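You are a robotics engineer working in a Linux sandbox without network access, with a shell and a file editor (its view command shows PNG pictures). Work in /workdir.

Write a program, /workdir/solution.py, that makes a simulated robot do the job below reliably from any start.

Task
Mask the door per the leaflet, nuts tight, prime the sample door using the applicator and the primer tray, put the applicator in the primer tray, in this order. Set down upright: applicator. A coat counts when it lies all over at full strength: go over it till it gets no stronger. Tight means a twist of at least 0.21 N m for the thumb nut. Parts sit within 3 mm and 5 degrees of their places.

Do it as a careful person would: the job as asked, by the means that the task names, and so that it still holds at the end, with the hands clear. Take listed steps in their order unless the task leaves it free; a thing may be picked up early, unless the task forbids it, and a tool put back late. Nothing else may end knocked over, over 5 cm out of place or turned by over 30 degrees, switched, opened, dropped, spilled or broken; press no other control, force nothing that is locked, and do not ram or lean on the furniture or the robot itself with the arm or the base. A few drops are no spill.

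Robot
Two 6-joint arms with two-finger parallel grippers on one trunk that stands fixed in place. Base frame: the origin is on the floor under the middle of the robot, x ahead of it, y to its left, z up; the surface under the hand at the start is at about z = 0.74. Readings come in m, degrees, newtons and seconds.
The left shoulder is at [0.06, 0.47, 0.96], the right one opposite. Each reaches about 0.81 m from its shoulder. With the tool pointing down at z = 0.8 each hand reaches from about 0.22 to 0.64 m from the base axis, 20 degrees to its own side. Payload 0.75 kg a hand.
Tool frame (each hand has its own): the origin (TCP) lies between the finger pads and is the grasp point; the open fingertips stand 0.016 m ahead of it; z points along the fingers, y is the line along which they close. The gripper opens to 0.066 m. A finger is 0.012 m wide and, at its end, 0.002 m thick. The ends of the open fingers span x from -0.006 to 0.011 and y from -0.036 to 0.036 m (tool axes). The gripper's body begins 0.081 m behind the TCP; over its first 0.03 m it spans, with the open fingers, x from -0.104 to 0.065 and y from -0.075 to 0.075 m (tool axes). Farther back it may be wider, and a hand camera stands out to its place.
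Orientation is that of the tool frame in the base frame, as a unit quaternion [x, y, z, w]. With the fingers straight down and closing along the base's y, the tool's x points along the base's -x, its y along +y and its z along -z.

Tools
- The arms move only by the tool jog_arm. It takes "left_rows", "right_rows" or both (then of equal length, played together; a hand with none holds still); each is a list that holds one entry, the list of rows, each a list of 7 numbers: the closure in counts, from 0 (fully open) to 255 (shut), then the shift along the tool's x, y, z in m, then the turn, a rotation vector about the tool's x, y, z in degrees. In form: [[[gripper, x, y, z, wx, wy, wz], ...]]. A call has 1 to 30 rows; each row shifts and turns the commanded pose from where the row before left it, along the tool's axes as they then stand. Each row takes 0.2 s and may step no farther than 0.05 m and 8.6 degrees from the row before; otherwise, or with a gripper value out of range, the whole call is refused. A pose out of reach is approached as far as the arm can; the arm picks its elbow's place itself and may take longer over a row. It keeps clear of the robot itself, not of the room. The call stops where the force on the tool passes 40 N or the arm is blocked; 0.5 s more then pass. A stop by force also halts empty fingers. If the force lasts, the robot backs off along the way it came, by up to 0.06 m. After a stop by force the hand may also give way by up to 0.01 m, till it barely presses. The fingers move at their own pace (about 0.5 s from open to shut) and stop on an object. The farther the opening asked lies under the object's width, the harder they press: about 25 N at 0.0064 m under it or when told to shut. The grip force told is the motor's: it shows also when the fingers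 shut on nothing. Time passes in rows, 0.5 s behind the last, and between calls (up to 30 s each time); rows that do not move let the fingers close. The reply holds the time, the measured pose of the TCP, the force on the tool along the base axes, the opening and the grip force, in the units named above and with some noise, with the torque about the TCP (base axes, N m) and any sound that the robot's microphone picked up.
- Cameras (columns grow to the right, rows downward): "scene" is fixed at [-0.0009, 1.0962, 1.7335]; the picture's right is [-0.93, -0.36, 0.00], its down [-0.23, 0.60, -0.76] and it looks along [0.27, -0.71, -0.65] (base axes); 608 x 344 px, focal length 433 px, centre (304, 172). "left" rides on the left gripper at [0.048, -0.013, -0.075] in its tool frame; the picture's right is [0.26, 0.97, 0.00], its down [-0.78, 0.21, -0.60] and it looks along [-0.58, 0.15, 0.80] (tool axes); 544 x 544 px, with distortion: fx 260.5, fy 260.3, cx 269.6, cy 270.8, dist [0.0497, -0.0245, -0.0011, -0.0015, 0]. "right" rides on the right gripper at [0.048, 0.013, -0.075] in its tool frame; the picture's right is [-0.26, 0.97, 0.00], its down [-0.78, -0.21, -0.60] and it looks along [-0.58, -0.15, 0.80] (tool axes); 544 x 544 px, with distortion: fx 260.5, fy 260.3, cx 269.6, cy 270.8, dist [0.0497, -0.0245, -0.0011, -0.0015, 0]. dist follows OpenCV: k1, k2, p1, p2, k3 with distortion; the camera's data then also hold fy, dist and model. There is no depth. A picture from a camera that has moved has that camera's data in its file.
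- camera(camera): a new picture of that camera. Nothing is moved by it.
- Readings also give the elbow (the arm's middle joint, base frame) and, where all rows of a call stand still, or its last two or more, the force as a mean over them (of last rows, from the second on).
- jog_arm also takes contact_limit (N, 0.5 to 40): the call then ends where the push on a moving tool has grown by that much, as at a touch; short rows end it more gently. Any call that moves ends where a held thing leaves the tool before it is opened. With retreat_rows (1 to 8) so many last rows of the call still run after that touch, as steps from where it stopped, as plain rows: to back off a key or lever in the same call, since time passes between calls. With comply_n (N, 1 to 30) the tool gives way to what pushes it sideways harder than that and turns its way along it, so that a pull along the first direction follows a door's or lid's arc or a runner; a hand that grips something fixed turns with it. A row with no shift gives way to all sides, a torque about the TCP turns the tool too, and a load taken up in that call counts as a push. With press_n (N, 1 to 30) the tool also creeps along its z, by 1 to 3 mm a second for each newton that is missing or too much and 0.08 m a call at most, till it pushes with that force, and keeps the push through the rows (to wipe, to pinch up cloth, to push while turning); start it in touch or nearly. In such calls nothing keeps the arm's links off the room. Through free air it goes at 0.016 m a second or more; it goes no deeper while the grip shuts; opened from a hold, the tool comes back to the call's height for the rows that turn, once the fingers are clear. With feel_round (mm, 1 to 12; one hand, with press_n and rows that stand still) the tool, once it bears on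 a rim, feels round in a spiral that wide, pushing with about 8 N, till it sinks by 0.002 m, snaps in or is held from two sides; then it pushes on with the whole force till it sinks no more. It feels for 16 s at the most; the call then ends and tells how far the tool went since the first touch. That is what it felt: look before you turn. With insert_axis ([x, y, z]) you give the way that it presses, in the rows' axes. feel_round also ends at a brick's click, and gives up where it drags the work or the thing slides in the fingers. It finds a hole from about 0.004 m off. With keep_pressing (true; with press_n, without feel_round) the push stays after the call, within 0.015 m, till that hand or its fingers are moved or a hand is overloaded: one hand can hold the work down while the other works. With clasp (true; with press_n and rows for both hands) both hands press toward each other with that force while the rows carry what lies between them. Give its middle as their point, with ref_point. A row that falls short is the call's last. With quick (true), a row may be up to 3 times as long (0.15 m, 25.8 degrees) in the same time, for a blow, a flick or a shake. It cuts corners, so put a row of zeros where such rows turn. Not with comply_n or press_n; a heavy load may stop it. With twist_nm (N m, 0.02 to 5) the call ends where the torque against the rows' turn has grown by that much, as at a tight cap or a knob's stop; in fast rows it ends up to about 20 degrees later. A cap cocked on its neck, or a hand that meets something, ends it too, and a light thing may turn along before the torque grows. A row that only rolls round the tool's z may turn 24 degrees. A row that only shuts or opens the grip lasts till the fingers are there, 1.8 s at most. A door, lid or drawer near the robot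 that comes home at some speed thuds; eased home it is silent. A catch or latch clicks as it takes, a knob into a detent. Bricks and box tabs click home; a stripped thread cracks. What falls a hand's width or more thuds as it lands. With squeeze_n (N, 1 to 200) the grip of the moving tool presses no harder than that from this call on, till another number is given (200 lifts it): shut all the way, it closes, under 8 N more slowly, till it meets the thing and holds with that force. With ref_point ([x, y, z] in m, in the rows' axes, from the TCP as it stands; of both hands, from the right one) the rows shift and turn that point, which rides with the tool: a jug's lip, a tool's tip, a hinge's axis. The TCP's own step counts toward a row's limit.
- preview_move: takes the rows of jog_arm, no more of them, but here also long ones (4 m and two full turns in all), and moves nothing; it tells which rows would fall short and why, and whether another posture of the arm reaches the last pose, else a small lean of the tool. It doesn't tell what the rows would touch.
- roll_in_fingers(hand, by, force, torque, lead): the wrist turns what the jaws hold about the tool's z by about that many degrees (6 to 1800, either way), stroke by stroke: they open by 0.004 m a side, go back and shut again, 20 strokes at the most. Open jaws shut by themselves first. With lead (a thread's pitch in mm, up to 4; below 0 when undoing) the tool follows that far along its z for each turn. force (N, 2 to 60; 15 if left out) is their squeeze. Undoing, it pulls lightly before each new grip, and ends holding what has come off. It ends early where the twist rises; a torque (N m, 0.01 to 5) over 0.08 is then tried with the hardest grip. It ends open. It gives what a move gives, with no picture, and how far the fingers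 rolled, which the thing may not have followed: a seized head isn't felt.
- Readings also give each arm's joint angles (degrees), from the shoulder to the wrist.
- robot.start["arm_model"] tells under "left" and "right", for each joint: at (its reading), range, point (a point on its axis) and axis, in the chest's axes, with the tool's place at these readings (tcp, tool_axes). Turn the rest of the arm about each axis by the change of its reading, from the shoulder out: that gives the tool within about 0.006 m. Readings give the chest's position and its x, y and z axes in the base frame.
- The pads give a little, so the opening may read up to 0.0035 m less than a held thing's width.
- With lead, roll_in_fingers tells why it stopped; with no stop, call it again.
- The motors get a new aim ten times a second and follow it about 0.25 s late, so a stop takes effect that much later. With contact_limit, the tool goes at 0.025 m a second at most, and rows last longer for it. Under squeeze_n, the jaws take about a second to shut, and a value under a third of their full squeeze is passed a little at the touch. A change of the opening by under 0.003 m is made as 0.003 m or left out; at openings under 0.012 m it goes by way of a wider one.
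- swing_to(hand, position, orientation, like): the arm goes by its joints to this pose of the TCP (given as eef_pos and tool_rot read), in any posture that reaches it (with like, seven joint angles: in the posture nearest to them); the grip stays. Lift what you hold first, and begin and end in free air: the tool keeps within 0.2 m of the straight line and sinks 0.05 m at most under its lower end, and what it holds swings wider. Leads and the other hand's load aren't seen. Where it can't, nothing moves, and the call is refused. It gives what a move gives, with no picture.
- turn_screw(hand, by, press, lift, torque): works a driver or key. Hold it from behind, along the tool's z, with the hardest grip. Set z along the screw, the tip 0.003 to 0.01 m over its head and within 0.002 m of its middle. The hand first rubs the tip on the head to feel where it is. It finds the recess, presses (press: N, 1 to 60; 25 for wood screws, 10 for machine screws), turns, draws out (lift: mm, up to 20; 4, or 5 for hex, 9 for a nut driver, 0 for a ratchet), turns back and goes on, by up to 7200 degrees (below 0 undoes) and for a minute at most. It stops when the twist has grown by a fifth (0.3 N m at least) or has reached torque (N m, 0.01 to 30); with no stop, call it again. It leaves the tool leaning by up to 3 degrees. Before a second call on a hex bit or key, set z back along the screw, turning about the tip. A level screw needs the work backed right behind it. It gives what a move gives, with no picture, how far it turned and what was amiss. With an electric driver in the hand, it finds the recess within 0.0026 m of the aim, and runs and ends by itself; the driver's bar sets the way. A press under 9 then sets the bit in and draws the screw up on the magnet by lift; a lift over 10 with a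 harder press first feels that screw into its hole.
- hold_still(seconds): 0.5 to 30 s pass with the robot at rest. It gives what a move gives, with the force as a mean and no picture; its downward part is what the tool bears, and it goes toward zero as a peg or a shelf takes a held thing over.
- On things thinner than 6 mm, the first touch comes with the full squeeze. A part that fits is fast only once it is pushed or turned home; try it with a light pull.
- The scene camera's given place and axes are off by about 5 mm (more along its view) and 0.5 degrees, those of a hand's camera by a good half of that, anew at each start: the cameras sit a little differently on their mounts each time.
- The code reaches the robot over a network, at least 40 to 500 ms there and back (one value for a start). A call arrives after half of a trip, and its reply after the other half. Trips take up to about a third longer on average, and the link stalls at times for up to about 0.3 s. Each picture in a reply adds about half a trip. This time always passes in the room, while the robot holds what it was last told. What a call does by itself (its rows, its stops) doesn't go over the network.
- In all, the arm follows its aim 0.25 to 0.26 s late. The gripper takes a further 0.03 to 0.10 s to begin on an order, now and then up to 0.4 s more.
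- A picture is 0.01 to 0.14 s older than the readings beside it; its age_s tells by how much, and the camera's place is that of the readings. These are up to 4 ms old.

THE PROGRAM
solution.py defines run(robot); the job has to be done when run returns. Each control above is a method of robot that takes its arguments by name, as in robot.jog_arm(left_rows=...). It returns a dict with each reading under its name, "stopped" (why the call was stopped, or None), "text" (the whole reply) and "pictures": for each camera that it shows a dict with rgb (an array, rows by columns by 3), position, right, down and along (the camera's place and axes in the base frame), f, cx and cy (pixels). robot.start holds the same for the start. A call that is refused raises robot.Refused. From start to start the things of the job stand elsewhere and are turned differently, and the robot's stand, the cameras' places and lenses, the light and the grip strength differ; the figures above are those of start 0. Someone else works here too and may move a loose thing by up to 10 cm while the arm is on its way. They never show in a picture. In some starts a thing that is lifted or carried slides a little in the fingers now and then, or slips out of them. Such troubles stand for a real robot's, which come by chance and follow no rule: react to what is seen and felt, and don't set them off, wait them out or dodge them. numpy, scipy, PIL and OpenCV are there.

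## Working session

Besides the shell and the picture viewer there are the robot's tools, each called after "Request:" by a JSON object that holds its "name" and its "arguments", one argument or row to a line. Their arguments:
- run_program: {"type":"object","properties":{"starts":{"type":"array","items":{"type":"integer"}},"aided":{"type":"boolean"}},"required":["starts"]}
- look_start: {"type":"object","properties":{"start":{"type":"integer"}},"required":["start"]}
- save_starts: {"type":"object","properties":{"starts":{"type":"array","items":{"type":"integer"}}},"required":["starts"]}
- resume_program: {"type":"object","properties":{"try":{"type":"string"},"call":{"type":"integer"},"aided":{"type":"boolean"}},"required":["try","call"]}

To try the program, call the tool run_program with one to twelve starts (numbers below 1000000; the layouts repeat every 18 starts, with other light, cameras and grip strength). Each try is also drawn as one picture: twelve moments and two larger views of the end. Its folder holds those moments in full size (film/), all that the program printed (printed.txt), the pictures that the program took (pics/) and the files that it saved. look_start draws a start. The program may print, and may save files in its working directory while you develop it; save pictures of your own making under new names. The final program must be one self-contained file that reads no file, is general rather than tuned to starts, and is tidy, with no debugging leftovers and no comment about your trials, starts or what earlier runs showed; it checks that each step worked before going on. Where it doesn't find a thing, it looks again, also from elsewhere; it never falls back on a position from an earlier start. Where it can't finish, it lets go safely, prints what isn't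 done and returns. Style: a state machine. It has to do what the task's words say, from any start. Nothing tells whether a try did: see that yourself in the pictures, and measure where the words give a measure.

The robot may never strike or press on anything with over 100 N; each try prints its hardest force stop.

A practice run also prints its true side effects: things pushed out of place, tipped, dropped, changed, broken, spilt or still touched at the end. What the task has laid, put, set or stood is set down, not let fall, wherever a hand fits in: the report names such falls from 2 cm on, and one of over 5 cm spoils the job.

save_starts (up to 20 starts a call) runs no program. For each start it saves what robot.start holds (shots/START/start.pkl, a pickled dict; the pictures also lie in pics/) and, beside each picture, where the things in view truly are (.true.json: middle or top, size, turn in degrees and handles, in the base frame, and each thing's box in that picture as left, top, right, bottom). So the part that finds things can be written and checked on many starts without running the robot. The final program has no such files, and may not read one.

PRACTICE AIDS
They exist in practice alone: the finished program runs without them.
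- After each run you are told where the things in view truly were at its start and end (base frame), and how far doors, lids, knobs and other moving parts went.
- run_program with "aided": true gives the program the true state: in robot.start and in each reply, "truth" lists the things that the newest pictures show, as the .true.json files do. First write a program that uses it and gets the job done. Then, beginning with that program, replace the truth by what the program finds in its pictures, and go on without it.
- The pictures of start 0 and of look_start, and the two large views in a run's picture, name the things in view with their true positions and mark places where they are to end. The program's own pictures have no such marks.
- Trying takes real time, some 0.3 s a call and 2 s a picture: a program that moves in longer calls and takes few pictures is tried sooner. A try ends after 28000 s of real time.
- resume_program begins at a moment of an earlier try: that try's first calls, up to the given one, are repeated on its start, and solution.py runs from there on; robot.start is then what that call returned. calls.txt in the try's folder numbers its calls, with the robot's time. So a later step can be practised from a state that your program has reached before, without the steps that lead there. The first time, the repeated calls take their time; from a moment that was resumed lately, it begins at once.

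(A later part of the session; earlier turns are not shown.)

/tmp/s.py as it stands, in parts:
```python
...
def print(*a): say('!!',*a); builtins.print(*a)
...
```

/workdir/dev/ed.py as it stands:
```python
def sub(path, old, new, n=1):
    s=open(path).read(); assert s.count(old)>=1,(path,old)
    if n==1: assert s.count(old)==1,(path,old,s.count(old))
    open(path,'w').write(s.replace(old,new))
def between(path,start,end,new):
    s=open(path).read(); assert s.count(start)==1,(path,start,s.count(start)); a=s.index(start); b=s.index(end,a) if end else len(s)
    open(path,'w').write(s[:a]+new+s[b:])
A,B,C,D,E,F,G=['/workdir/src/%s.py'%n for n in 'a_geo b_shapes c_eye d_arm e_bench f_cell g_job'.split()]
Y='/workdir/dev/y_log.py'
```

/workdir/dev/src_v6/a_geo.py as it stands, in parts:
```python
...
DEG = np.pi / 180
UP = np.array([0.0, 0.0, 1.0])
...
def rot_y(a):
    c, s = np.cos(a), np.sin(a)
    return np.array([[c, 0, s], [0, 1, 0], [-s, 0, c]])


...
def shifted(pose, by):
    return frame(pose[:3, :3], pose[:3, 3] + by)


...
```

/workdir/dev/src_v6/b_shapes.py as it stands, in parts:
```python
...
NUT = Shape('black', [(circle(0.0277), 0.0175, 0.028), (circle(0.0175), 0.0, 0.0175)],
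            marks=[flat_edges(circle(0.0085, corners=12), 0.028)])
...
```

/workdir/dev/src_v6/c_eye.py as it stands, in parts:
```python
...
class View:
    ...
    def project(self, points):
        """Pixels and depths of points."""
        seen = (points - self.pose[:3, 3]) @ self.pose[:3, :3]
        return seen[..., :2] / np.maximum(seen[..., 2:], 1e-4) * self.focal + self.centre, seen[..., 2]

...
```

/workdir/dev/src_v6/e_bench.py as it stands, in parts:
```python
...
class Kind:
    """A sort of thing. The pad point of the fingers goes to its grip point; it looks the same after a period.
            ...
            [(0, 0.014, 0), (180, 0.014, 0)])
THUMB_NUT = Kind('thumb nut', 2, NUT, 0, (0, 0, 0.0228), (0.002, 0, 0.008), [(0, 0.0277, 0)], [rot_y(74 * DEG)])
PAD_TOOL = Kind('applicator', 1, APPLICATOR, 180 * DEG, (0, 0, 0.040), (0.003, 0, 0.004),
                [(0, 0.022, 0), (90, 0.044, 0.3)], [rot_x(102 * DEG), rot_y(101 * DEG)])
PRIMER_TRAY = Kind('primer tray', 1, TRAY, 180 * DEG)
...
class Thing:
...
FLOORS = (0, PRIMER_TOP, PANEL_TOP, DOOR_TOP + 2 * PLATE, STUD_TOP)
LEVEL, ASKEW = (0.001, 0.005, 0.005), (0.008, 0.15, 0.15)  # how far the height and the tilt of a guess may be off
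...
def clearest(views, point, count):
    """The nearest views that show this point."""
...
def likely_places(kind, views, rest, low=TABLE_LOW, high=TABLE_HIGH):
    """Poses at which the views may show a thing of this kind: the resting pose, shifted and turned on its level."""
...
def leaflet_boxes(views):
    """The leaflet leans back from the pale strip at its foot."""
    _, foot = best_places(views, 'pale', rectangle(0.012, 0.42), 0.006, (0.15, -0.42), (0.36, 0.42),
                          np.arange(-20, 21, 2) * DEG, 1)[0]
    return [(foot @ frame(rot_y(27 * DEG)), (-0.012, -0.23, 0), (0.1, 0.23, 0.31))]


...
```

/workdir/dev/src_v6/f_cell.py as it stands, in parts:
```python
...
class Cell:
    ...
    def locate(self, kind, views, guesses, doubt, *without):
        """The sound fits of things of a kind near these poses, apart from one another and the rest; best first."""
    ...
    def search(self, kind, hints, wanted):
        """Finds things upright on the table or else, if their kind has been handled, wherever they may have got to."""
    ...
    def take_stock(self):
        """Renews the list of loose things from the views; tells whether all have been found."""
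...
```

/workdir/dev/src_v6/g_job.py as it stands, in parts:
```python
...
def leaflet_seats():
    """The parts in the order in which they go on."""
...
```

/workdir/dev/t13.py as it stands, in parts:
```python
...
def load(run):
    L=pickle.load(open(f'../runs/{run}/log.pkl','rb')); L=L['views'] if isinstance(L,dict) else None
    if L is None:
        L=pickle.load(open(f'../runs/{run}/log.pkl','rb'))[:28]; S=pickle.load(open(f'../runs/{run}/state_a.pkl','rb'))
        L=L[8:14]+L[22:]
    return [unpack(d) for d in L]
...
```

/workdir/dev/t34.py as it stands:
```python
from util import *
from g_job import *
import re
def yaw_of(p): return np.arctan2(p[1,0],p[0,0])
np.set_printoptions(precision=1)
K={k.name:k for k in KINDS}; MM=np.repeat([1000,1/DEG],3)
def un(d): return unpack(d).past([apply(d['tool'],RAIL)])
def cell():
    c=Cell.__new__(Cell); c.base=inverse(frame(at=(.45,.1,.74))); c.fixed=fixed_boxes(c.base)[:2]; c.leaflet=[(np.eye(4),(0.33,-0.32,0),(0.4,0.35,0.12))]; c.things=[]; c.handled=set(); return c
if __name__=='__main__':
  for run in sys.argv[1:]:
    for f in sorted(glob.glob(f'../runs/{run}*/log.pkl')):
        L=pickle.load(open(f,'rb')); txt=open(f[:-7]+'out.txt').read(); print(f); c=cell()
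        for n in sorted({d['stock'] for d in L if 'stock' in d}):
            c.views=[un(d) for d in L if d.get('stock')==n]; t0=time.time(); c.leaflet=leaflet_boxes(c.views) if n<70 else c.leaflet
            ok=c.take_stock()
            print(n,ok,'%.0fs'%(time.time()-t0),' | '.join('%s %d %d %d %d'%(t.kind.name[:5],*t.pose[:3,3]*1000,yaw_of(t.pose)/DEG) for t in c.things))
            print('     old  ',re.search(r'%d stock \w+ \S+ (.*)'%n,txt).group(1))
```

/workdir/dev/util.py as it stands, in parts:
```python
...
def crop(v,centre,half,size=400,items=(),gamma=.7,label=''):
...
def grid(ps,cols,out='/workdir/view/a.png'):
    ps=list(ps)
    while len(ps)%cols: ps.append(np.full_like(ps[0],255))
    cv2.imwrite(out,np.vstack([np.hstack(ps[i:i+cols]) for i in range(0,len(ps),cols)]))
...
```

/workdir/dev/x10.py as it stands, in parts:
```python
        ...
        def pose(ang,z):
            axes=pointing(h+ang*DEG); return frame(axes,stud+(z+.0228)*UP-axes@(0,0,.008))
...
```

View /workdir/view/a.png

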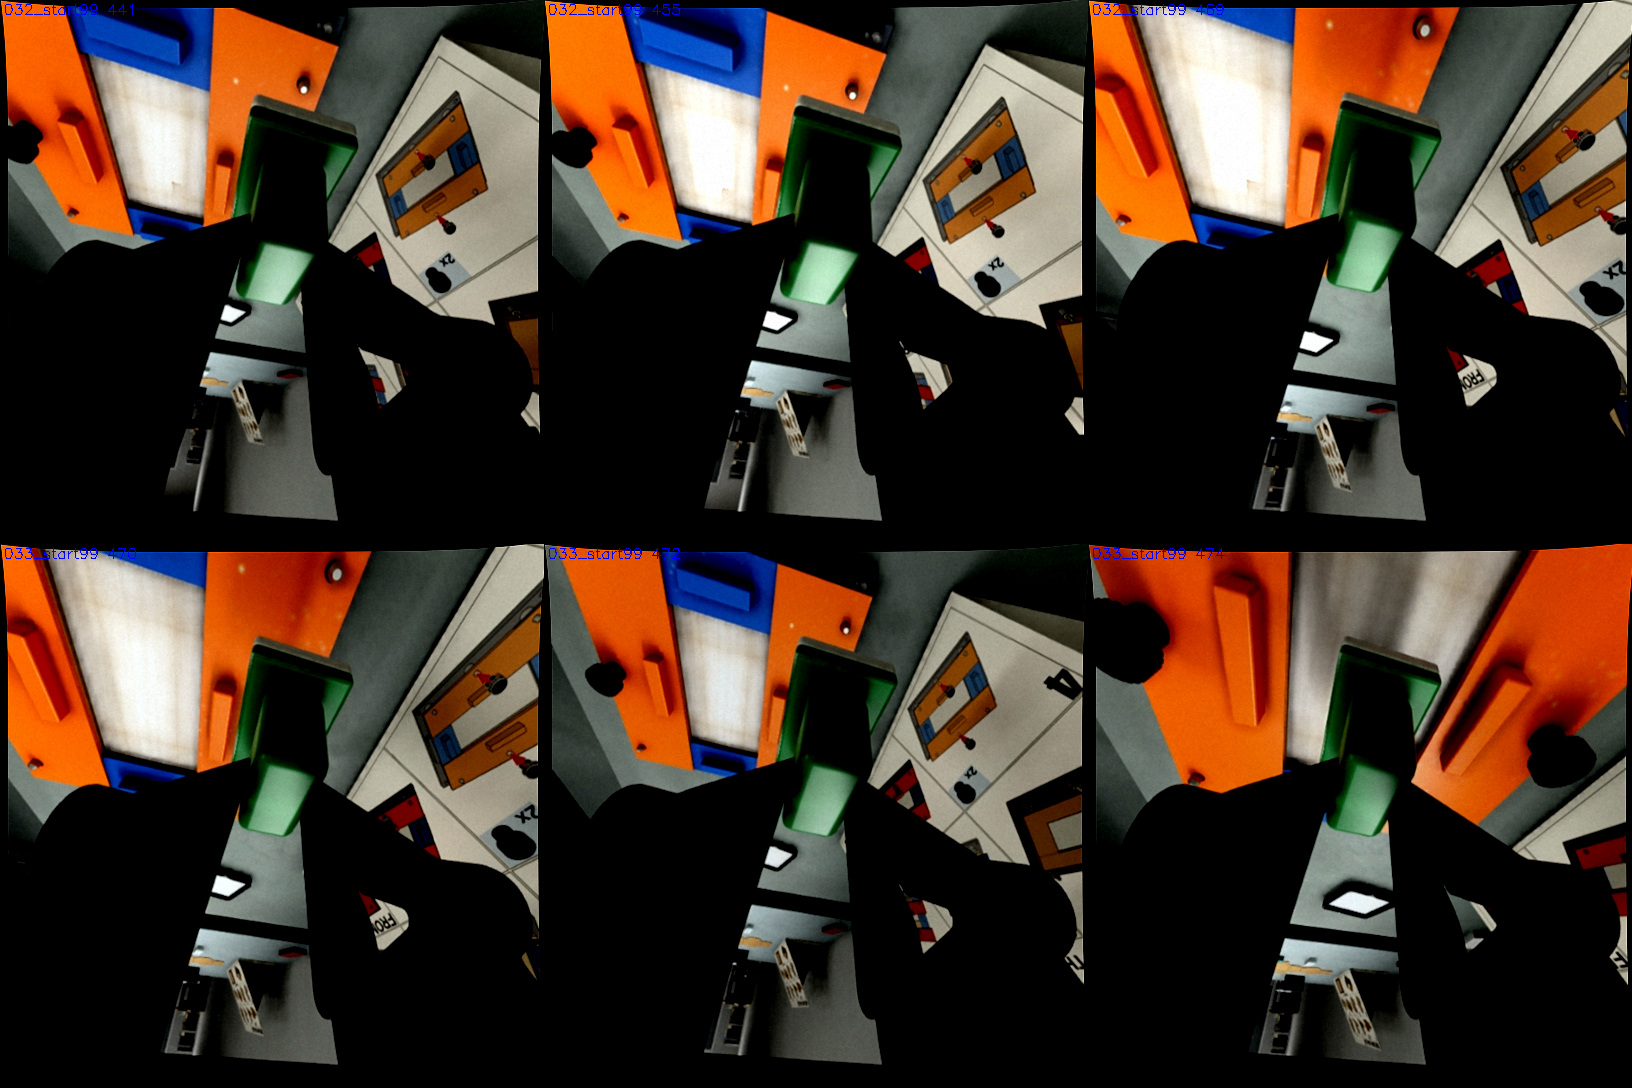

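```bash
cd /workdir && for s in 78 80 83 85 86 72; do echo "=== $s"; grep "DROP\|locate thumb\|!!\|take thumb\|check thumb.*GONE" runs/031_start$s/out.txt | cut -c1-230; done; ls runs/031_start80
```

```text
=== 78
  68   locate thumb nut  16 cpu 1 -125 -157 1 t0 n208 q0.96 | -169 -14 1 t0 n161 q0.95
 156 take thumb nut right lean 35 head 0 at [-125.72 -157.64    1.12] 120
 164 DROP thumb nut at [-127.38 -158.15   30.55]
 166 !! mount: injected drop
 193   locate thumb nut  18 cpu 1 -170 -14 0 t0 n120 q0.95 | -127 -159 0 t0 n205 q0.94
 193 take thumb nut right lean 35 head 0 at [-127.06 -159.25    0.4 ] 120
 201 DROP thumb nut at [-128.1  -159.13   31.11]
 203 !! mount: injected drop
 230   locate thumb nut  18 cpu 1 -127 -159 0 t0 n208 q0.96 | -169 -14 0 t0 n120 q0.94
 230 take thumb nut right lean 35 head 0 at [-127.55 -159.99    0.38] 120
 238 DROP thumb nut at [-127.76 -158.09   31.37]
 240 !! mount: injected drop
 267   locate thumb nut  18 cpu 1 -169 -14 0 t0 n124 q0.98
 267   locate thumb nut askew 282 cpu 12 -169 -14 0 t0 n123 q0.98 | 244 668 67 t93 n34 q0.57 | -215 558 62 t56 n23 q0.43 | -148 -196 3 t50 n66 q0.43 | -225 362 31 t91 n23 q0.43
 267 take thumb nut right lean 28 head 0 at [-169.84  -14.54    0.92] 160
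 290 !! mount: the thumb nut cannot be brought to its place
 315   locate thumb nut  17 cpu 1 
 315   locate thumb nut askew 281 cpu 18 -225 361 26 t91 n24 q0.46 | -146 -194 6 t58 n94 q0.44 | -224 369 47 t90 n20 q0.38 | 249 -303 7 t49 n89 q0.38 | 243 -313 11 t79 n93 q0.37
 340   locate thumb nut  16 cpu 2 -156 -208 -4 t0 n84 q0.37
 340   locate thumb nut askew 280 cpu 24 -157 -211 -5 t12 n113 q0.47 | -141 -208 5 t88 n103 q0.39 | -224 -348 48 t90 n41 q0.38 | -225 -376 33 t90 n37 q0.36 | -225 -398 14 t91 n38 q0.35
 340 take thumb nut right lean -7 head 0 at [-157.88 -211.2    -5.49] 60
 367 !! mount: the near thumb nut does not lie at its place
 392   locate thumb nut  17 cpu 1 
 392   locate thumb nut askew 281 cpu 13 -114 -43 46 t72 n201 q0.79 | -225 360 24 t91 n25 q0.46 | -199 369 1 t77 n23 q0.41 | -225 -346 33 t87 n20 q0.38 | -200 579 26 t89 n19 q0.37
 392 take thumb nut left lean -28 head 0 at [-114.91  -43.75   46.11] -146
 416 !! the far thumb nut is down and resists with 0.30 N m
 416 !! the near thumb nut is down and resists with 0.30 N m
 425 DROP applicator at [ -73.26 -394.4    30.55]
 427 !! dip: injected drop
=== 80
  67   locate thumb nut  16 cpu 1 -32 -300 0 t0 n234 q0.94 | -91 -442 1 t0 n230 q0.89
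 163 take thumb nut right lean 49 head 0 at [ -32.72 -300.86    0.55] -40
 172 DROP thumb nut at [ -32.15 -301.98   31.15]
 174 !! mount: injected drop
 201   locate thumb nut  18 cpu 1 -91 -442 1 t0 n92 q0.92
 201   locate thumb nut askew 282 cpu 9 -91 -442 1 t0 n92 q0.91 | -49 -277 -3 t54 n67 q0.58 | -59 -251 6 t57 n60 q0.48 | -218 563 49 t56 n23 q0.43 | -227 585 54 t74 n20 q0.41
 201 take thumb nut right lean 49 head 0 at [ -91.31 -442.87    1.64] 100
 210 DROP thumb nut at [ -94.12 -441.62   32.43]
 212 !! mount: injected drop
 239   locate thumb nut  18 cpu 1 -94 -441 1 t0 n93 q0.92 | -48 -275 -3 t54 n57 q0.52
 239   locate thumb nut askew 282 cpu 10 -94 -441 2 t0 n93 q0.93 | -52 -275 -5 t42 n67 q0.71 | -59 -251 7 t57 n58 q0.46 | -93 -455 7 t73 n47 q0.43 | -200 341 27 t73 n20 q0.37
 239 take thumb nut right lean 49 head 0 at [ -94.38 -441.37    2.19] 100
 248 DROP thumb nut at [ -94.   -441.24   32.11]
 250 !! mount: injected drop
 277   locate thumb nut  18 cpu 1 -95 -439 1 t0 n92 q0.91 | -52 -275 -5 t42 n64 q0.66
 277 take thumb nut right lean 49 head 0 at [ -95.69 -439.04    1.95] 100
 281   check thumb nut GONE 0 0.00 0.00
 281 !! mount: the thumb nut is not where it was
 308   locate thumb nut  18 cpu 1 -63 -379 0 t0 n131 q0.90 | -52 -275 -6 t42 n68 q0.71
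 308 take thumb nut right lean 49 head 0 at [ -63.27 -379.33    0.3 ] -60
 331 take thumb nut right lean 21 head 0 at [ -52.72 -275.81   -6.11] 145
 336   check thumb nut GONE 16 0.33 0.25
 336 !! mount: the thumb nut is not where it was
 363   locate thumb nut  17 cpu 1 -52 -275 -6 t42 n69 q0.72 | -69 -266 0 t0 n46 q0.47
 363 take thumb nut right lean 28 head 0 at [ -52.74 -275.59   -6.41] 147
 369   check thumb nut GONE 14 0.28 0.21
 369 !! mount: the thumb nut is not where it was
 396   locate thumb nut  17 cpu 1 -52 -275 -6 t42 n68 q0.72 | -69 -266 -1 t0 n47 q0.48
 396 take thumb nut right lean 28 head 0 at [ -52.67 -275.63   -6.27] 146
 402   check thumb nut GONE 14 0.29 0.21
 402 !! mount: the thumb nut is not where it was
 429   locate thumb nut  17 cpu 1 -52 -275 -6 t42 n69 q0.71
 429 take thumb nut right lean 28 head 0 at [ -52.63 -275.24   -6.29] 147
 435   check thumb nut GONE 17 0.34 0.25
 435 !! mount: the thumb nut is not where it was
 462   locate thumb nut  17 cpu 1 -52 -276 -6 t42 n68 q0.71
 462 take thumb nut right lean 28 head 0 at [ -52.81 -276.01   -6.51] 144
 468   check thumb nut GONE 17 0.34 0.25
 468 !! mount: the thumb nut is not where it was
 495   locate thumb nut  17 cpu 1 -53 -275 -6 t42 n66 q0.69 | -70 -266 -1 t0 n50 q0.49
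 495 take thumb nut right lean 28 head 0 at [ -53.06 -275.96   -6.58] 143
 501   check thumb nut GONE 14 0.28 0.20
 501 !! mount: the thumb nut is not where it was
 502 !! not done: putting on the near thumb nut
 502 !! not done: tightening the far thumb nut
 502 !! not done: tightening the near thumb nut
 502 !! not done: priming the door
 502 !! not done: putting the applicator in the tray
=== 83
  67   locate thumb nut  16 cpu 1 108 -292 0 t0 n204 q0.95 | 112 -412 0 t0 n221 q0.88
  75 DROP end shield at [  4.52 195.75  25.45]
  77 !! mount: injected drop
 104   locate thumb nut  18 cpu 1 113 -412 0 t0 n178 q0.90 | 109 -292 0 t0 n137 q0.90
 157 DROP side shield at [ 56.89 297.63  26.54]
 159 !! mount: injected drop
 186   locate thumb nut  18 cpu 1 109 -292 0 t0 n138 q0.93 | 112 -412 0 t0 n180 q0.91
 247 take thumb nut right lean 49 head 0 at [ 112.95 -412.43   -0.6 ] 60
 256 DROP thumb nut at [ 112.75 -411.03   33.54]
 258 !! mount: injected drop
 285   locate thumb nut  18 cpu 1 108 -292 0 t0 n203 q0.93
 285   locate thumb nut askew 282 cpu 14 108 -292 0 t0 n203 q0.92 | -207 596 36 t88 n30 q0.57 | 161 -450 0 t36 n128 q0.53 | 146 -446 5 t68 n133 q0.51 | 119 -570 24 t18 n26 q0.50
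 285 take thumb nut right lean 49 head 0 at [ 108.5  -292.78    0.13] 60
 295 DROP thumb nut at [ 106.85 -291.     29.69]
 297 !! mount: injected drop
 324   locate thumb nut  18 cpu 1 -208 596 36 t88 n28 q0.52 | 152 -456 0 t0 n112 q0.46
 324   locate thumb nut askew 282 cpu 17 163 -450 0 t41 n109 q0.56 | -209 597 35 t89 n28 q0.52 | -235 309 56 t90 n22 q0.51 | 147 -543 35 t20 n27 q0.51 | 105 -245 0 t54 n111 q0.50
 324 take thumb nut right lean 49 head 0 at [ 105.21 -245.21    0.38] 111
 327   check thumb nut GONE 13 0.25 0.24
 327 !! mount: the thumb nut is not where it was
 354   locate thumb nut  18 cpu 1 163 -450 0 t41 n127 q0.53 | 114 -244 -3 t54 n102 q0.45
 354   locate thumb nut askew 282 cpu 16 174 -462 -4 t58 n147 q0.56 | 160 -450 0 t34 n129 q0.53 | 72 -568 25 t18 n26 q0.49 | 112 -243 -9 t41 n104 q0.46 | -237 604 9 t80 n22 q0.42
 354 take thumb nut right lean 21 head 0 at [ 160.97 -450.49   -0.82] -139
 358   check thumb nut GONE 12 0.26 0.25
 358 !! mount: the thumb nut is not where it was
 386   locate thumb nut  18 cpu 1 160 -450 0 t34 n132 q0.54
 386   locate thumb nut askew 282 cpu 14 169 -466 -3 t55 n144 q0.55 | 163 -450 0 t39 n128 q0.53 | -234 309 54 t91 n20 q0.48 | -226 588 14 t54 n22 q0.42 | -220 567 43 t54 n22 q0.41
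 386 take thumb nut right lean 49 head 0 at [ 169.93 -466.69   -3.25] 142
 390   check thumb nut GONE 14 0.27 0.20
 390 !! mount: the thumb nut is not where it was
 417   locate thumb nut  18 cpu 1 169 -468 -3 t55 n144 q0.51 | 162 -450 0 t39 n115 q0.49
 417   locate thumb nut askew 282 cpu 15 169 -463 -6 t46 n138 q0.54 | 119 -235 -7 t51 n117 q0.54 | 162 -450 0 t38 n118 q0.50 | -233 307 51 t86 n30 q0.43 | -208 596 16 t89 n22 q0.42
 417 !! mount: the thumb nut cannot be brought to its place
 418 !! not done: putting on the far thumb nut
 418 !! not done: putting on the near thumb nut
 418 !! not done: tightening the far thumb nut
 418 !! not done: tightening the near thumb nut
 418 !! not done: priming the door
 418 !! not done: putting the applicator in the tray
=== 85
  69   locate thumb nut  16 cpu 1 89 -291 0 t0 n191 q0.93 | -175 -405 0 t0 n221 q0.88
  74 !! mount: the end shield is not where it was
 101   locate thumb nut  18 cpu 1 -175 -405 1 t0 n38 q1.00 | 89 -291 0 t0 n207 q0.95
 200 take thumb nut right lean 49 head 0 at [  89.53 -291.8    -0.21] -20
 212 DROP thumb nut at [  87.3  -293.86   25.7 ]
 214 !! mount: injected drop
 241   locate thumb nut  18 cpu 1 -175 -405 2 t0 n38 q1.00
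 241   locate thumb nut askew 282 cpu 14 -175 -405 4 t0 n38 q1.00 | 118 -536 39 t19 n27 q0.51 | 62 -339 -6 t50 n134 q0.50 | -165 -392 -4 t86 n26 q0.49 | -176 -416 5 t76 n24 q0.44
 241 take thumb nut right lean -21 head 0 at [-175.4  -405.86    4.61] 40
 250 DROP thumb nut at [-177.35 -405.76   31.2 ]
 252 !! mount: injected drop
 279   locate thumb nut  18 cpu 1 62 -339 -7 t50 n126 q0.45
 279   locate thumb nut askew 282 cpu 14 149 -566 28 t13 n26 q0.48 | 62 -339 -6 t50 n132 q0.48 | -218 553 61 t54 n21 q0.42 | -224 -391 56 t92 n22 q0.42 | -202 -380 75 t70 n22 q0.41
 304   locate thumb nut  17 cpu 2 63 -339 -8 t50 n107 q0.37 | 45 -331 -4 t0 n78 q0.36
 304   locate thumb nut askew 281 cpu 24 60 -330 -15 t28 n133 q0.64 | 58 -323 16 t107 n108 q0.42 | 159 -73 -8 t44 n79 q0.41 | -226 -413 20 t92 n41 q0.38 | -227 -344 8 t93 n39 q0.38
 304 !! mount: the thumb nut cannot be brought to its place
 329   locate thumb nut  18 cpu 1 59 -329 -15 t28 n138 q0.54 | 59 -325 17 t107 n112 q0.40
 329   locate thumb nut askew 282 cpu 15 58 -330 -15 t26 n145 q0.56 | 130 -561 30 t15 n25 q0.47 | 149 -562 29 t14 n25 q0.47 | -224 -389 62 t92 n24 q0.44 | -220 559 53 t54 n22 q0.43
 329 !! mount: the thumb nut cannot be brought to its place
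 354   locate thumb nut  18 cpu 1 58 -330 -15 t26 n133 q0.51 | 59 -325 16 t104 n115 q0.41
 354   locate thumb nut askew 282 cpu 14 57 -329 -14 t24 n136 q0.54 | 124 -564 28 t16 n26 q0.49 | 152 -565 28 t16 n26 q0.48 | -218 557 55 t54 n24 q0.45 | -226 -383 26 t90 n22 q0.42
 354 take thumb nut right lean 49 head 0 at [  43.26 -314.61    9.06] -75
 357   check thumb nut GONE 10 0.19 0.16
 357 !! mount: the thumb nut is not where it was
 384   locate thumb nut  18 cpu 2 57 -329 -14 t24 n135 q0.54 | 43 -328 0 t0 n97 q0.40
 384   locate thumb nut askew 282 cpu 14 58 -329 -14 t26 n136 q0.54 | 154 -560 30 t14 n27 q0.49 | 113 -549 34 t16 n25 q0.46 | -225 558 38 t90 n24 q0.46 | 133 -574 24 t12 n24 q0.44
 384 take thumb nut right lean 49 head 0 at [  42.84 -314.66   10.  ] -63
 387   check thumb nut GONE 10 0.19 0.16
 387 !! mount: the thumb nut is not where it was
 388 !! not done: putting on the far thumb nut
 388 !! not done: putting on the near thumb nut
 388 !! not done: tightening the far thumb nut
 388 !! not done: tightening the near thumb nut
 388 !! not done: priming the door
 388 !! not done: putting the applicator in the tray
=== 86
  67   locate thumb nut  16 cpu 2 21 -400 0 t0 n232 q0.92 | 25 -491 0 t0 n221 q0.87
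  76 DROP end shield at [-29.33 179.69  27.71]
  78 !! mount: injected drop
 105   locate thumb nut  18 cpu 1 21 -399 0 t0 n143 q0.95 | 26 -490 1 t0 n39 q0.91 | -213 545 0 t0 n30 q0.36
 197 take thumb nut right lean 7 head 0 at [  21.56 -399.9     0.72] -60
 206 DROP thumb nut at [  22.05 -400.58   30.07]
 208 !! mount: injected drop
 235   locate thumb nut  18 cpu 1 21 -400 0 t0 n125 q0.93 | 26 -490 1 t0 n86 q0.89
 235 take thumb nut right lean 7 head 0 at [  21.31 -400.47    0.9 ] 120
 243 DROP thumb nut at [  19.85 -401.23   29.01]
 245 !! mount: injected drop
 272   locate thumb nut  18 cpu 1 25 -490 2 t0 n87 q0.88 | -28 -444 -1 t0 n42 q0.44
 272   locate thumb nut askew 282 cpu 10 24 -490 2 t4 n85 q0.86 | -26 -441 0 t9 n50 q0.53 | -32 -430 8 t95 n55 q0.49 | -220 552 59 t53 n23 q0.45 | -237 599 30 t84 n21 q0.40
 297   locate thumb nut  17 cpu 2 25 -489 2 t0 n150 q0.82 | -28 -445 -3 t0 n80 q0.43
 297   locate thumb nut askew 281 cpu 22 24 -488 3 t2 n150 q0.83 | 250 -514 51 t19 n50 q0.66 | -28 -444 -7 t1 n85 q0.45 | 387 499 47 t12 n96 q0.35
 297 take thumb nut right lean 7 head 0 at [  24.89 -488.92    3.27] -80
 305 DROP thumb nut at [  23.6  -491.6    29.69]
 307 !! mount: injected drop
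 334   locate thumb nut  18 cpu 1 247 -508 51 t19 n46 q0.58 | -47 -514 -2 t0 n65 q0.45
 334   locate thumb nut askew 282 cpu 18 242 -499 54 t28 n45 q0.62 | 298 -570 27 t13 n52 q0.51 | -47 -516 -4 t3 n68 q0.49 | -33 -430 6 t93 n51 q0.45 | 287 331 67 t74 n47 q0.44
 359   locate thumb nut  17 cpu 2 -47 -514 -2 t0 n90 q0.42 | -28 -444 -4 t0 n72 q0.39
 359   locate thumb nut askew 281 cpu 32 246 -505 52 t22 n46 q0.59 | -34 -427 -7 t48 n105 q0.51 | -49 -513 -11 t4 n97 q0.44 | -41 -433 2 t58 n83 q0.38 | 387 498 47 t17 n97 q0.36
 359 !! mount: the thumb nut cannot be brought to its place
 384   locate thumb nut  18 cpu 1 -28 -444 -2 t0 n60 q0.42 | -47 -514 -2 t0 n57 q0.40 | -213 546 0 t0 n30 q0.36
 384   locate thumb nut askew 282 cpu 18 234 -560 30 t17 n35 q0.66 | -32 -514 2 t51 n56 q0.51 | 173 -570 26 t14 n26 q0.49 | 148 -558 31 t16 n26 q0.49 | -28 -440 -4 t9 n68 q0.48
 409   locate thumb nut  17 cpu 2 -28 -444 -4 t0 n90 q0.38 | -50 -514 -2 t0 n78 q0.37
 409   locate thumb nut askew 277 cpu 29 -26 -443 -13 t7 n121 q0.49 | -33 -513 1 t50 n80 q0.46 | -47 -511 0 t18 n78 q0.38 | 386 499 48 t15 n96 q0.36 | -48 -500 8 t88 n77 q0.34
 434   locate thumb nut  17 cpu 3 -25 -443 -12 t7 n141 q0.65 | -47 -514 -3 t0 n89 q0.44 | -28 -444 -6 t0 n94 q0.44
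 434   locate thumb nut askew 277 cpu 41 -26 -442 -13 t4 n131 q0.60 | -47 -516 -13 t4 n111 q0.52 | -41 -498 6 t56 n116 q0.39 | 386 499 48 t14 n95 q0.35 | 380 516 4 t83 n81 q0.29
 434 !! mount: the thumb nut cannot be brought to its place
 459   locate thumb nut  18 cpu 2 -47 -517 -14 t4 n78 q0.51 | -25 -443 -14 t4 n73 q0.46 | -53 -513 -1 t0 n60 q0.44 | -28 -444 -2 t0 n51 q0.36
 459   locate thumb nut askew 282 cpu 15 231 -558 31 t15 n33 q0.62 | -34 -514 1 t48 n62 q0.59 | 137 -545 36 t17 n27 q0.51 | 155 -572 26 t14 n27 q0.50 | 189 -546 36 t16 n26 q0.48
 459 take thumb nut right lean -42 head 0 at [ -34.96 -514.98    1.35] 9
 463   check thumb nut GONE 11 0.29 0.28
 463 !! mount: the thumb nut is not where it was
 464 !! not done: putting on the far thumb nut
 464 !! not done: putting on the near thumb nut
 464 !! not done: tightening the far thumb nut
 464 !! not done: tightening the near thumb nut
 464 !! not done: priming the door
 464 !! not done: putting the applicator in the tray
=== 72
  67   locate thumb nut  16 cpu 1 113 -434 0 t0 n180 q0.97 | 28 -376 0 t0 n223 q0.94
  96 DROP end shield at [  76.1  -218.09   26.84]
  98 !! mount: injected drop
 125   locate thumb nut  18 cpu 1 27 -376 0 t0 n182 q0.94 | 113 -434 0 t0 n187 q0.90
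 170 !! mount: the side shield is not where it was
 195   locate thumb nut  18 cpu 1 27 -376 0 t0 n224 q0.93 | 113 -434 0 t0 n230 q0.90
 242 take thumb nut right lean 42 head 0 at [  27.86 -376.59   -0.32] -60
 253 DROP thumb nut at [  26.18 -379.15   30.06]
 255 !! mount: injected drop
 282   locate thumb nut  18 cpu 1 113 -434 0 t0 n186 q0.90 | -13 -438 0 t0 n62 q0.43
 282   locate thumb nut askew 282 cpu 14 113 -434 0 t0 n185 q0.90 | 246 674 65 t91 n30 q0.57 | 298 660 68 t93 n28 q0.50 | -9 -439 -15 t5 n86 q0.49 | 305 669 66 t78 n27 q0.48
 282 take thumb nut right lean 42 head 0 at [ 113.75 -434.54   -0.04] 60
 306 !! mount: the thumb nut cannot be brought to its place
 331   locate thumb nut  17 cpu 1 -13 -438 -1 t0 n60 q0.42 | 246 674 65 t91 n35 q0.27
 331   locate thumb nut askew 281 cpu 14 0 -438 0 t45 n84 q0.55 | -229 516 13 t83 n25 q0.47 | -212 525 4 t85 n23 q0.45 | -13 -424 5 t87 n74 q0.43 | 389 499 47 t14 n105 q0.36
 331 !! mount: the thumb nut cannot be brought to its place
 356   locate thumb nut  17 cpu 2 -14 -438 -1 t0 n61 q0.42 | 389 499 47 t14 n106 q0.37
 356   locate thumb nut askew 281 cpu 15 -9 -440 -15 t8 n87 q0.50 | -211 525 6 t85 n22 q0.42 | 387 497 47 t23 n116 q0.41 | -208 212 80 t83 n22 q0.39 | -196 -352 51 t73 n18 q0.34
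 356 !! mount: the thumb nut cannot be brought to its place
 381   locate thumb nut  17 cpu 1 -13 -438 -1 t0 n60 q0.42 | 387 497 47 t23 n118 q0.41
 381   locate thumb nut askew 281 cpu 15 -9 -439 -16 t6 n86 q0.51 | 2 -437 -3 t47 n88 q0.51 | -230 515 14 t81 n27 q0.50 | -228 497 -1 t82 n22 q0.44 | 387 498 47 t24 n115 q0.39
 381 !! mount: the thumb nut cannot be brought to its place
 406   locate thumb nut  17 cpu 1 -14 -438 -1 t0 n61 q0.42 | 388 498 47 t24 n114 q0.40
 406   locate thumb nut askew 281 cpu 14 2 -437 -3 t47 n87 q0.51 | -219 496 16 t75 n25 q0.47 | 388 498 47 t25 n114 q0.41 | -210 593 10 t57 n23 q0.39 | -220 485 51 t72 n21 q0.39
 406 !! mount: the thumb nut cannot be brought to its place
 431   locate thumb nut  17 cpu 2 -13 -438 0 t0 n67 q0.47 | 387 497 47 t25 n111 q0.40
 431   locate thumb nut askew 281 cpu 19 -2 -438 2 t44 n83 q0.56 | -229 516 8 t83 n25 q0.46 | -226 499 -14 t84 n23 q0.44 | -14 -425 3 t84 n75 q0.43 | 388 498 47 t24 n113 q0.40
 431 take thumb nut right lean -42 head 0 at [  -2.08 -438.21    2.05] 9
 436   check thumb nut GONE 13 0.34 0.33
 436 !! mount: the thumb nut is not where it was
 437 !! not done: putting on the near thumb nut
 437 !! not done: tightening the far thumb nut
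 437 !! not done: tightening the near thumb nut
 437 !! not done: priming the door
 437 !! not done: putting the applicator in the tray
calls.txt
film
film.png
log.pkl
out.txt
pics
printed.txt
rep.pkl
solution.py
state_0067.pkl
state_0090.pkl
state_0112.pkl
state_0141.pkl
state_0163.pkl
state_0174.pkl
state_0176.pkl
state_0201.pkl
state_0212.pkl
state_0214.pkl
state_0239.pkl
state_0250.pkl
state_0252.pkl
state_0277.pkl
state_0281.pkl
state_0283.pkl
state_0308.pkl
state_0331.pkl
state_0336.pkl
state_0338.pkl
state_0363.pkl
state_0369.pkl
state_0371.pkl
state_0396.pkl
state_0402.pkl
state_0404.pkl
state_0429.pkl
state_0435.pkl
state_0437.pkl
state_0462.pkl
state_0468.pkl
state_0470.pkl
state_0495.pkl
state_0501.pkl
```

```bash
cd /workdir/dev && cat > t47.py <<'EOF'
from t34 import *
CASES=[('78',315,(-146,-200)),('80',363,(-58,-270)),('83',354,(160,-452)),('83',354,(108,-245)),('85',329,(50,-325)),('86',384,(-30,-440)),('86',384,(-42,-512)),('72',356,(-10,-436))]
def views_of(s,n):
    L=pickle.load(open(f'../runs/031_start{s}/log.pkl','rb')); return [un(d) for d in L if d.get('stock')==n]
if __name__=='__main__':
  ims=[]
  for s,n,xy in CASES:
    V=views_of(s,n); p=np.r_[xy,10]/1000
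    near=clearest(V,p,4)
    for v in near:
        im=crop(v,p,0.04,200,label=s); ims.append(im)
        c,d=v.project(p); h=0.04/d*v.focal[0]; k=100/h; A=np.array([[-k,0,100+k*c[0]],[0,-k,100+k*c[1]]])
        m=cv2.warpAffine(v.masks['black'].astype(np.uint8)*255,A,(200,200),flags=cv2.INTER_NEAREST); ims.append(np.dstack([m]*3))
    ims+=[np.full((200,200,3),255,np.uint8)]*(8-2*len(near))
  grid(ims,8)
EOF
python t47.py
```

```text
(no output)
```

View /workdir/view/a.png

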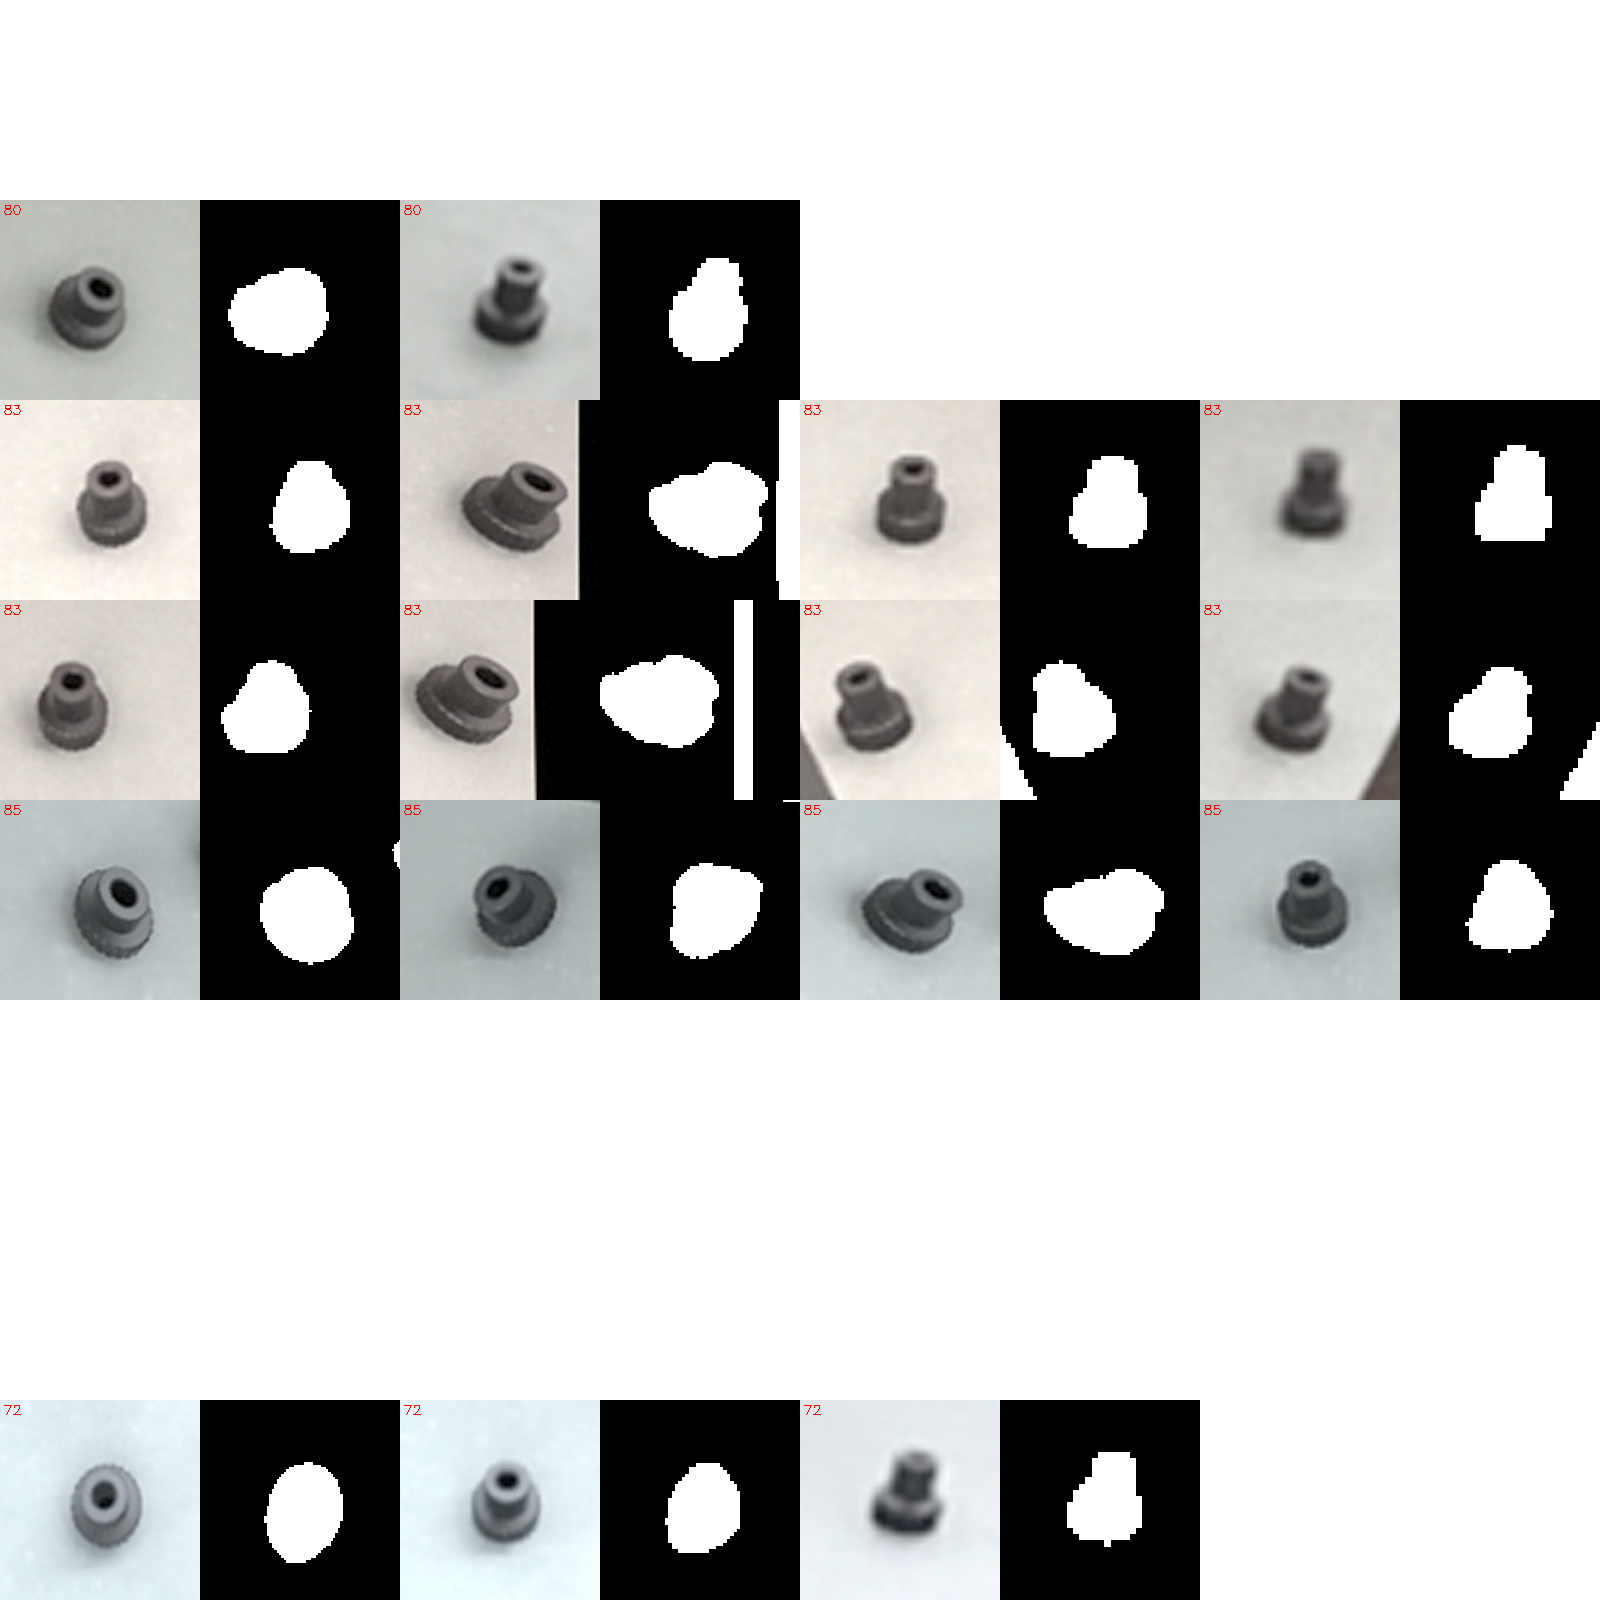

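```bash
cd /workdir/dev && python - <<'EOF'
from ed import *
sub(E,"""THUMB_NUT = Kind('thumb nut', 2, NUT, 0, (0, 0, 0.0228), (0.002, 0, 0.008), [(0, 0.0277, 0)], [rot_y(74 * DEG)])""",
"""THUMB_NUT = Kind('thumb nut', 2, NUT, 0, (0, 0, 0.0228), (0.002, 0, 0.008),
                 [(0, 0.0277, 0)], [rot_y(74 * DEG), rot_y(180 * DEG)])""")
EOF
cat > t48.py <<'EOF'
from t34 import *
for s in sys.argv[1:]:
    L=pickle.load(open(f'../runs/031_start{s}/log.pkl','rb')); txt=open(f'../runs/031_start{s}/out.txt').read(); print('==',s)
    ns=sorted({d['stock'] for d in L if 'stock' in d})
    c=cell(); c.views=[un(d) for d in L if d.get('stock')==ns[0]]; c.leaflet=leaflet_boxes(c.views); c.take_stock()
    first=int(re.search(r'(\d+) DROP thumb',txt).group(1))
    from g_job import leaflet_seats
    c.things=[t for t in c.things if t.kind in(PAD_TOOL,PRIMER_TRAY)]+[Thing(x.kind,x.pose) for x in leaflet_seats()[:4]]
    for n in [n for n in ns if n>first][:5]:
        c.views=[un(d) for d in L if d.get('stock')==n]; t0=time.time(); kind=THUMB_NUT
        guesses=[]
        for rest,floor in itertools.product(kind.rests,FLOORS): guesses+=likely_places(kind,c.views,shifted(rest,floor*UP))
        for doubt in (LEVEL,ASKEW):
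            r=c.locate(kind,c.views,guesses,doubt)
            print(n,len(guesses),'%.0fs'%(time.time()-t0),' | '.join('%d %d %d t%d n%d q%.2f'%(*x.pose[:3,3]*1000,np.arccos(np.clip(x.pose[2,2],-1,1))/DEG,x.count,x.quality) for x in r[:5]),flush=True)
EOF
(python t48.py 78 80 83 > /tmp/a.txt 2>&1 &  python t48.py 85 86 72 > /tmp/b.txt 2>&1; wait); cat /tmp/a.txt /tmp/b.txt
```

```text
Still running in the background as job /tmp/bash_jobs.1000/4e09e3d800e0 (pid 21813).
```

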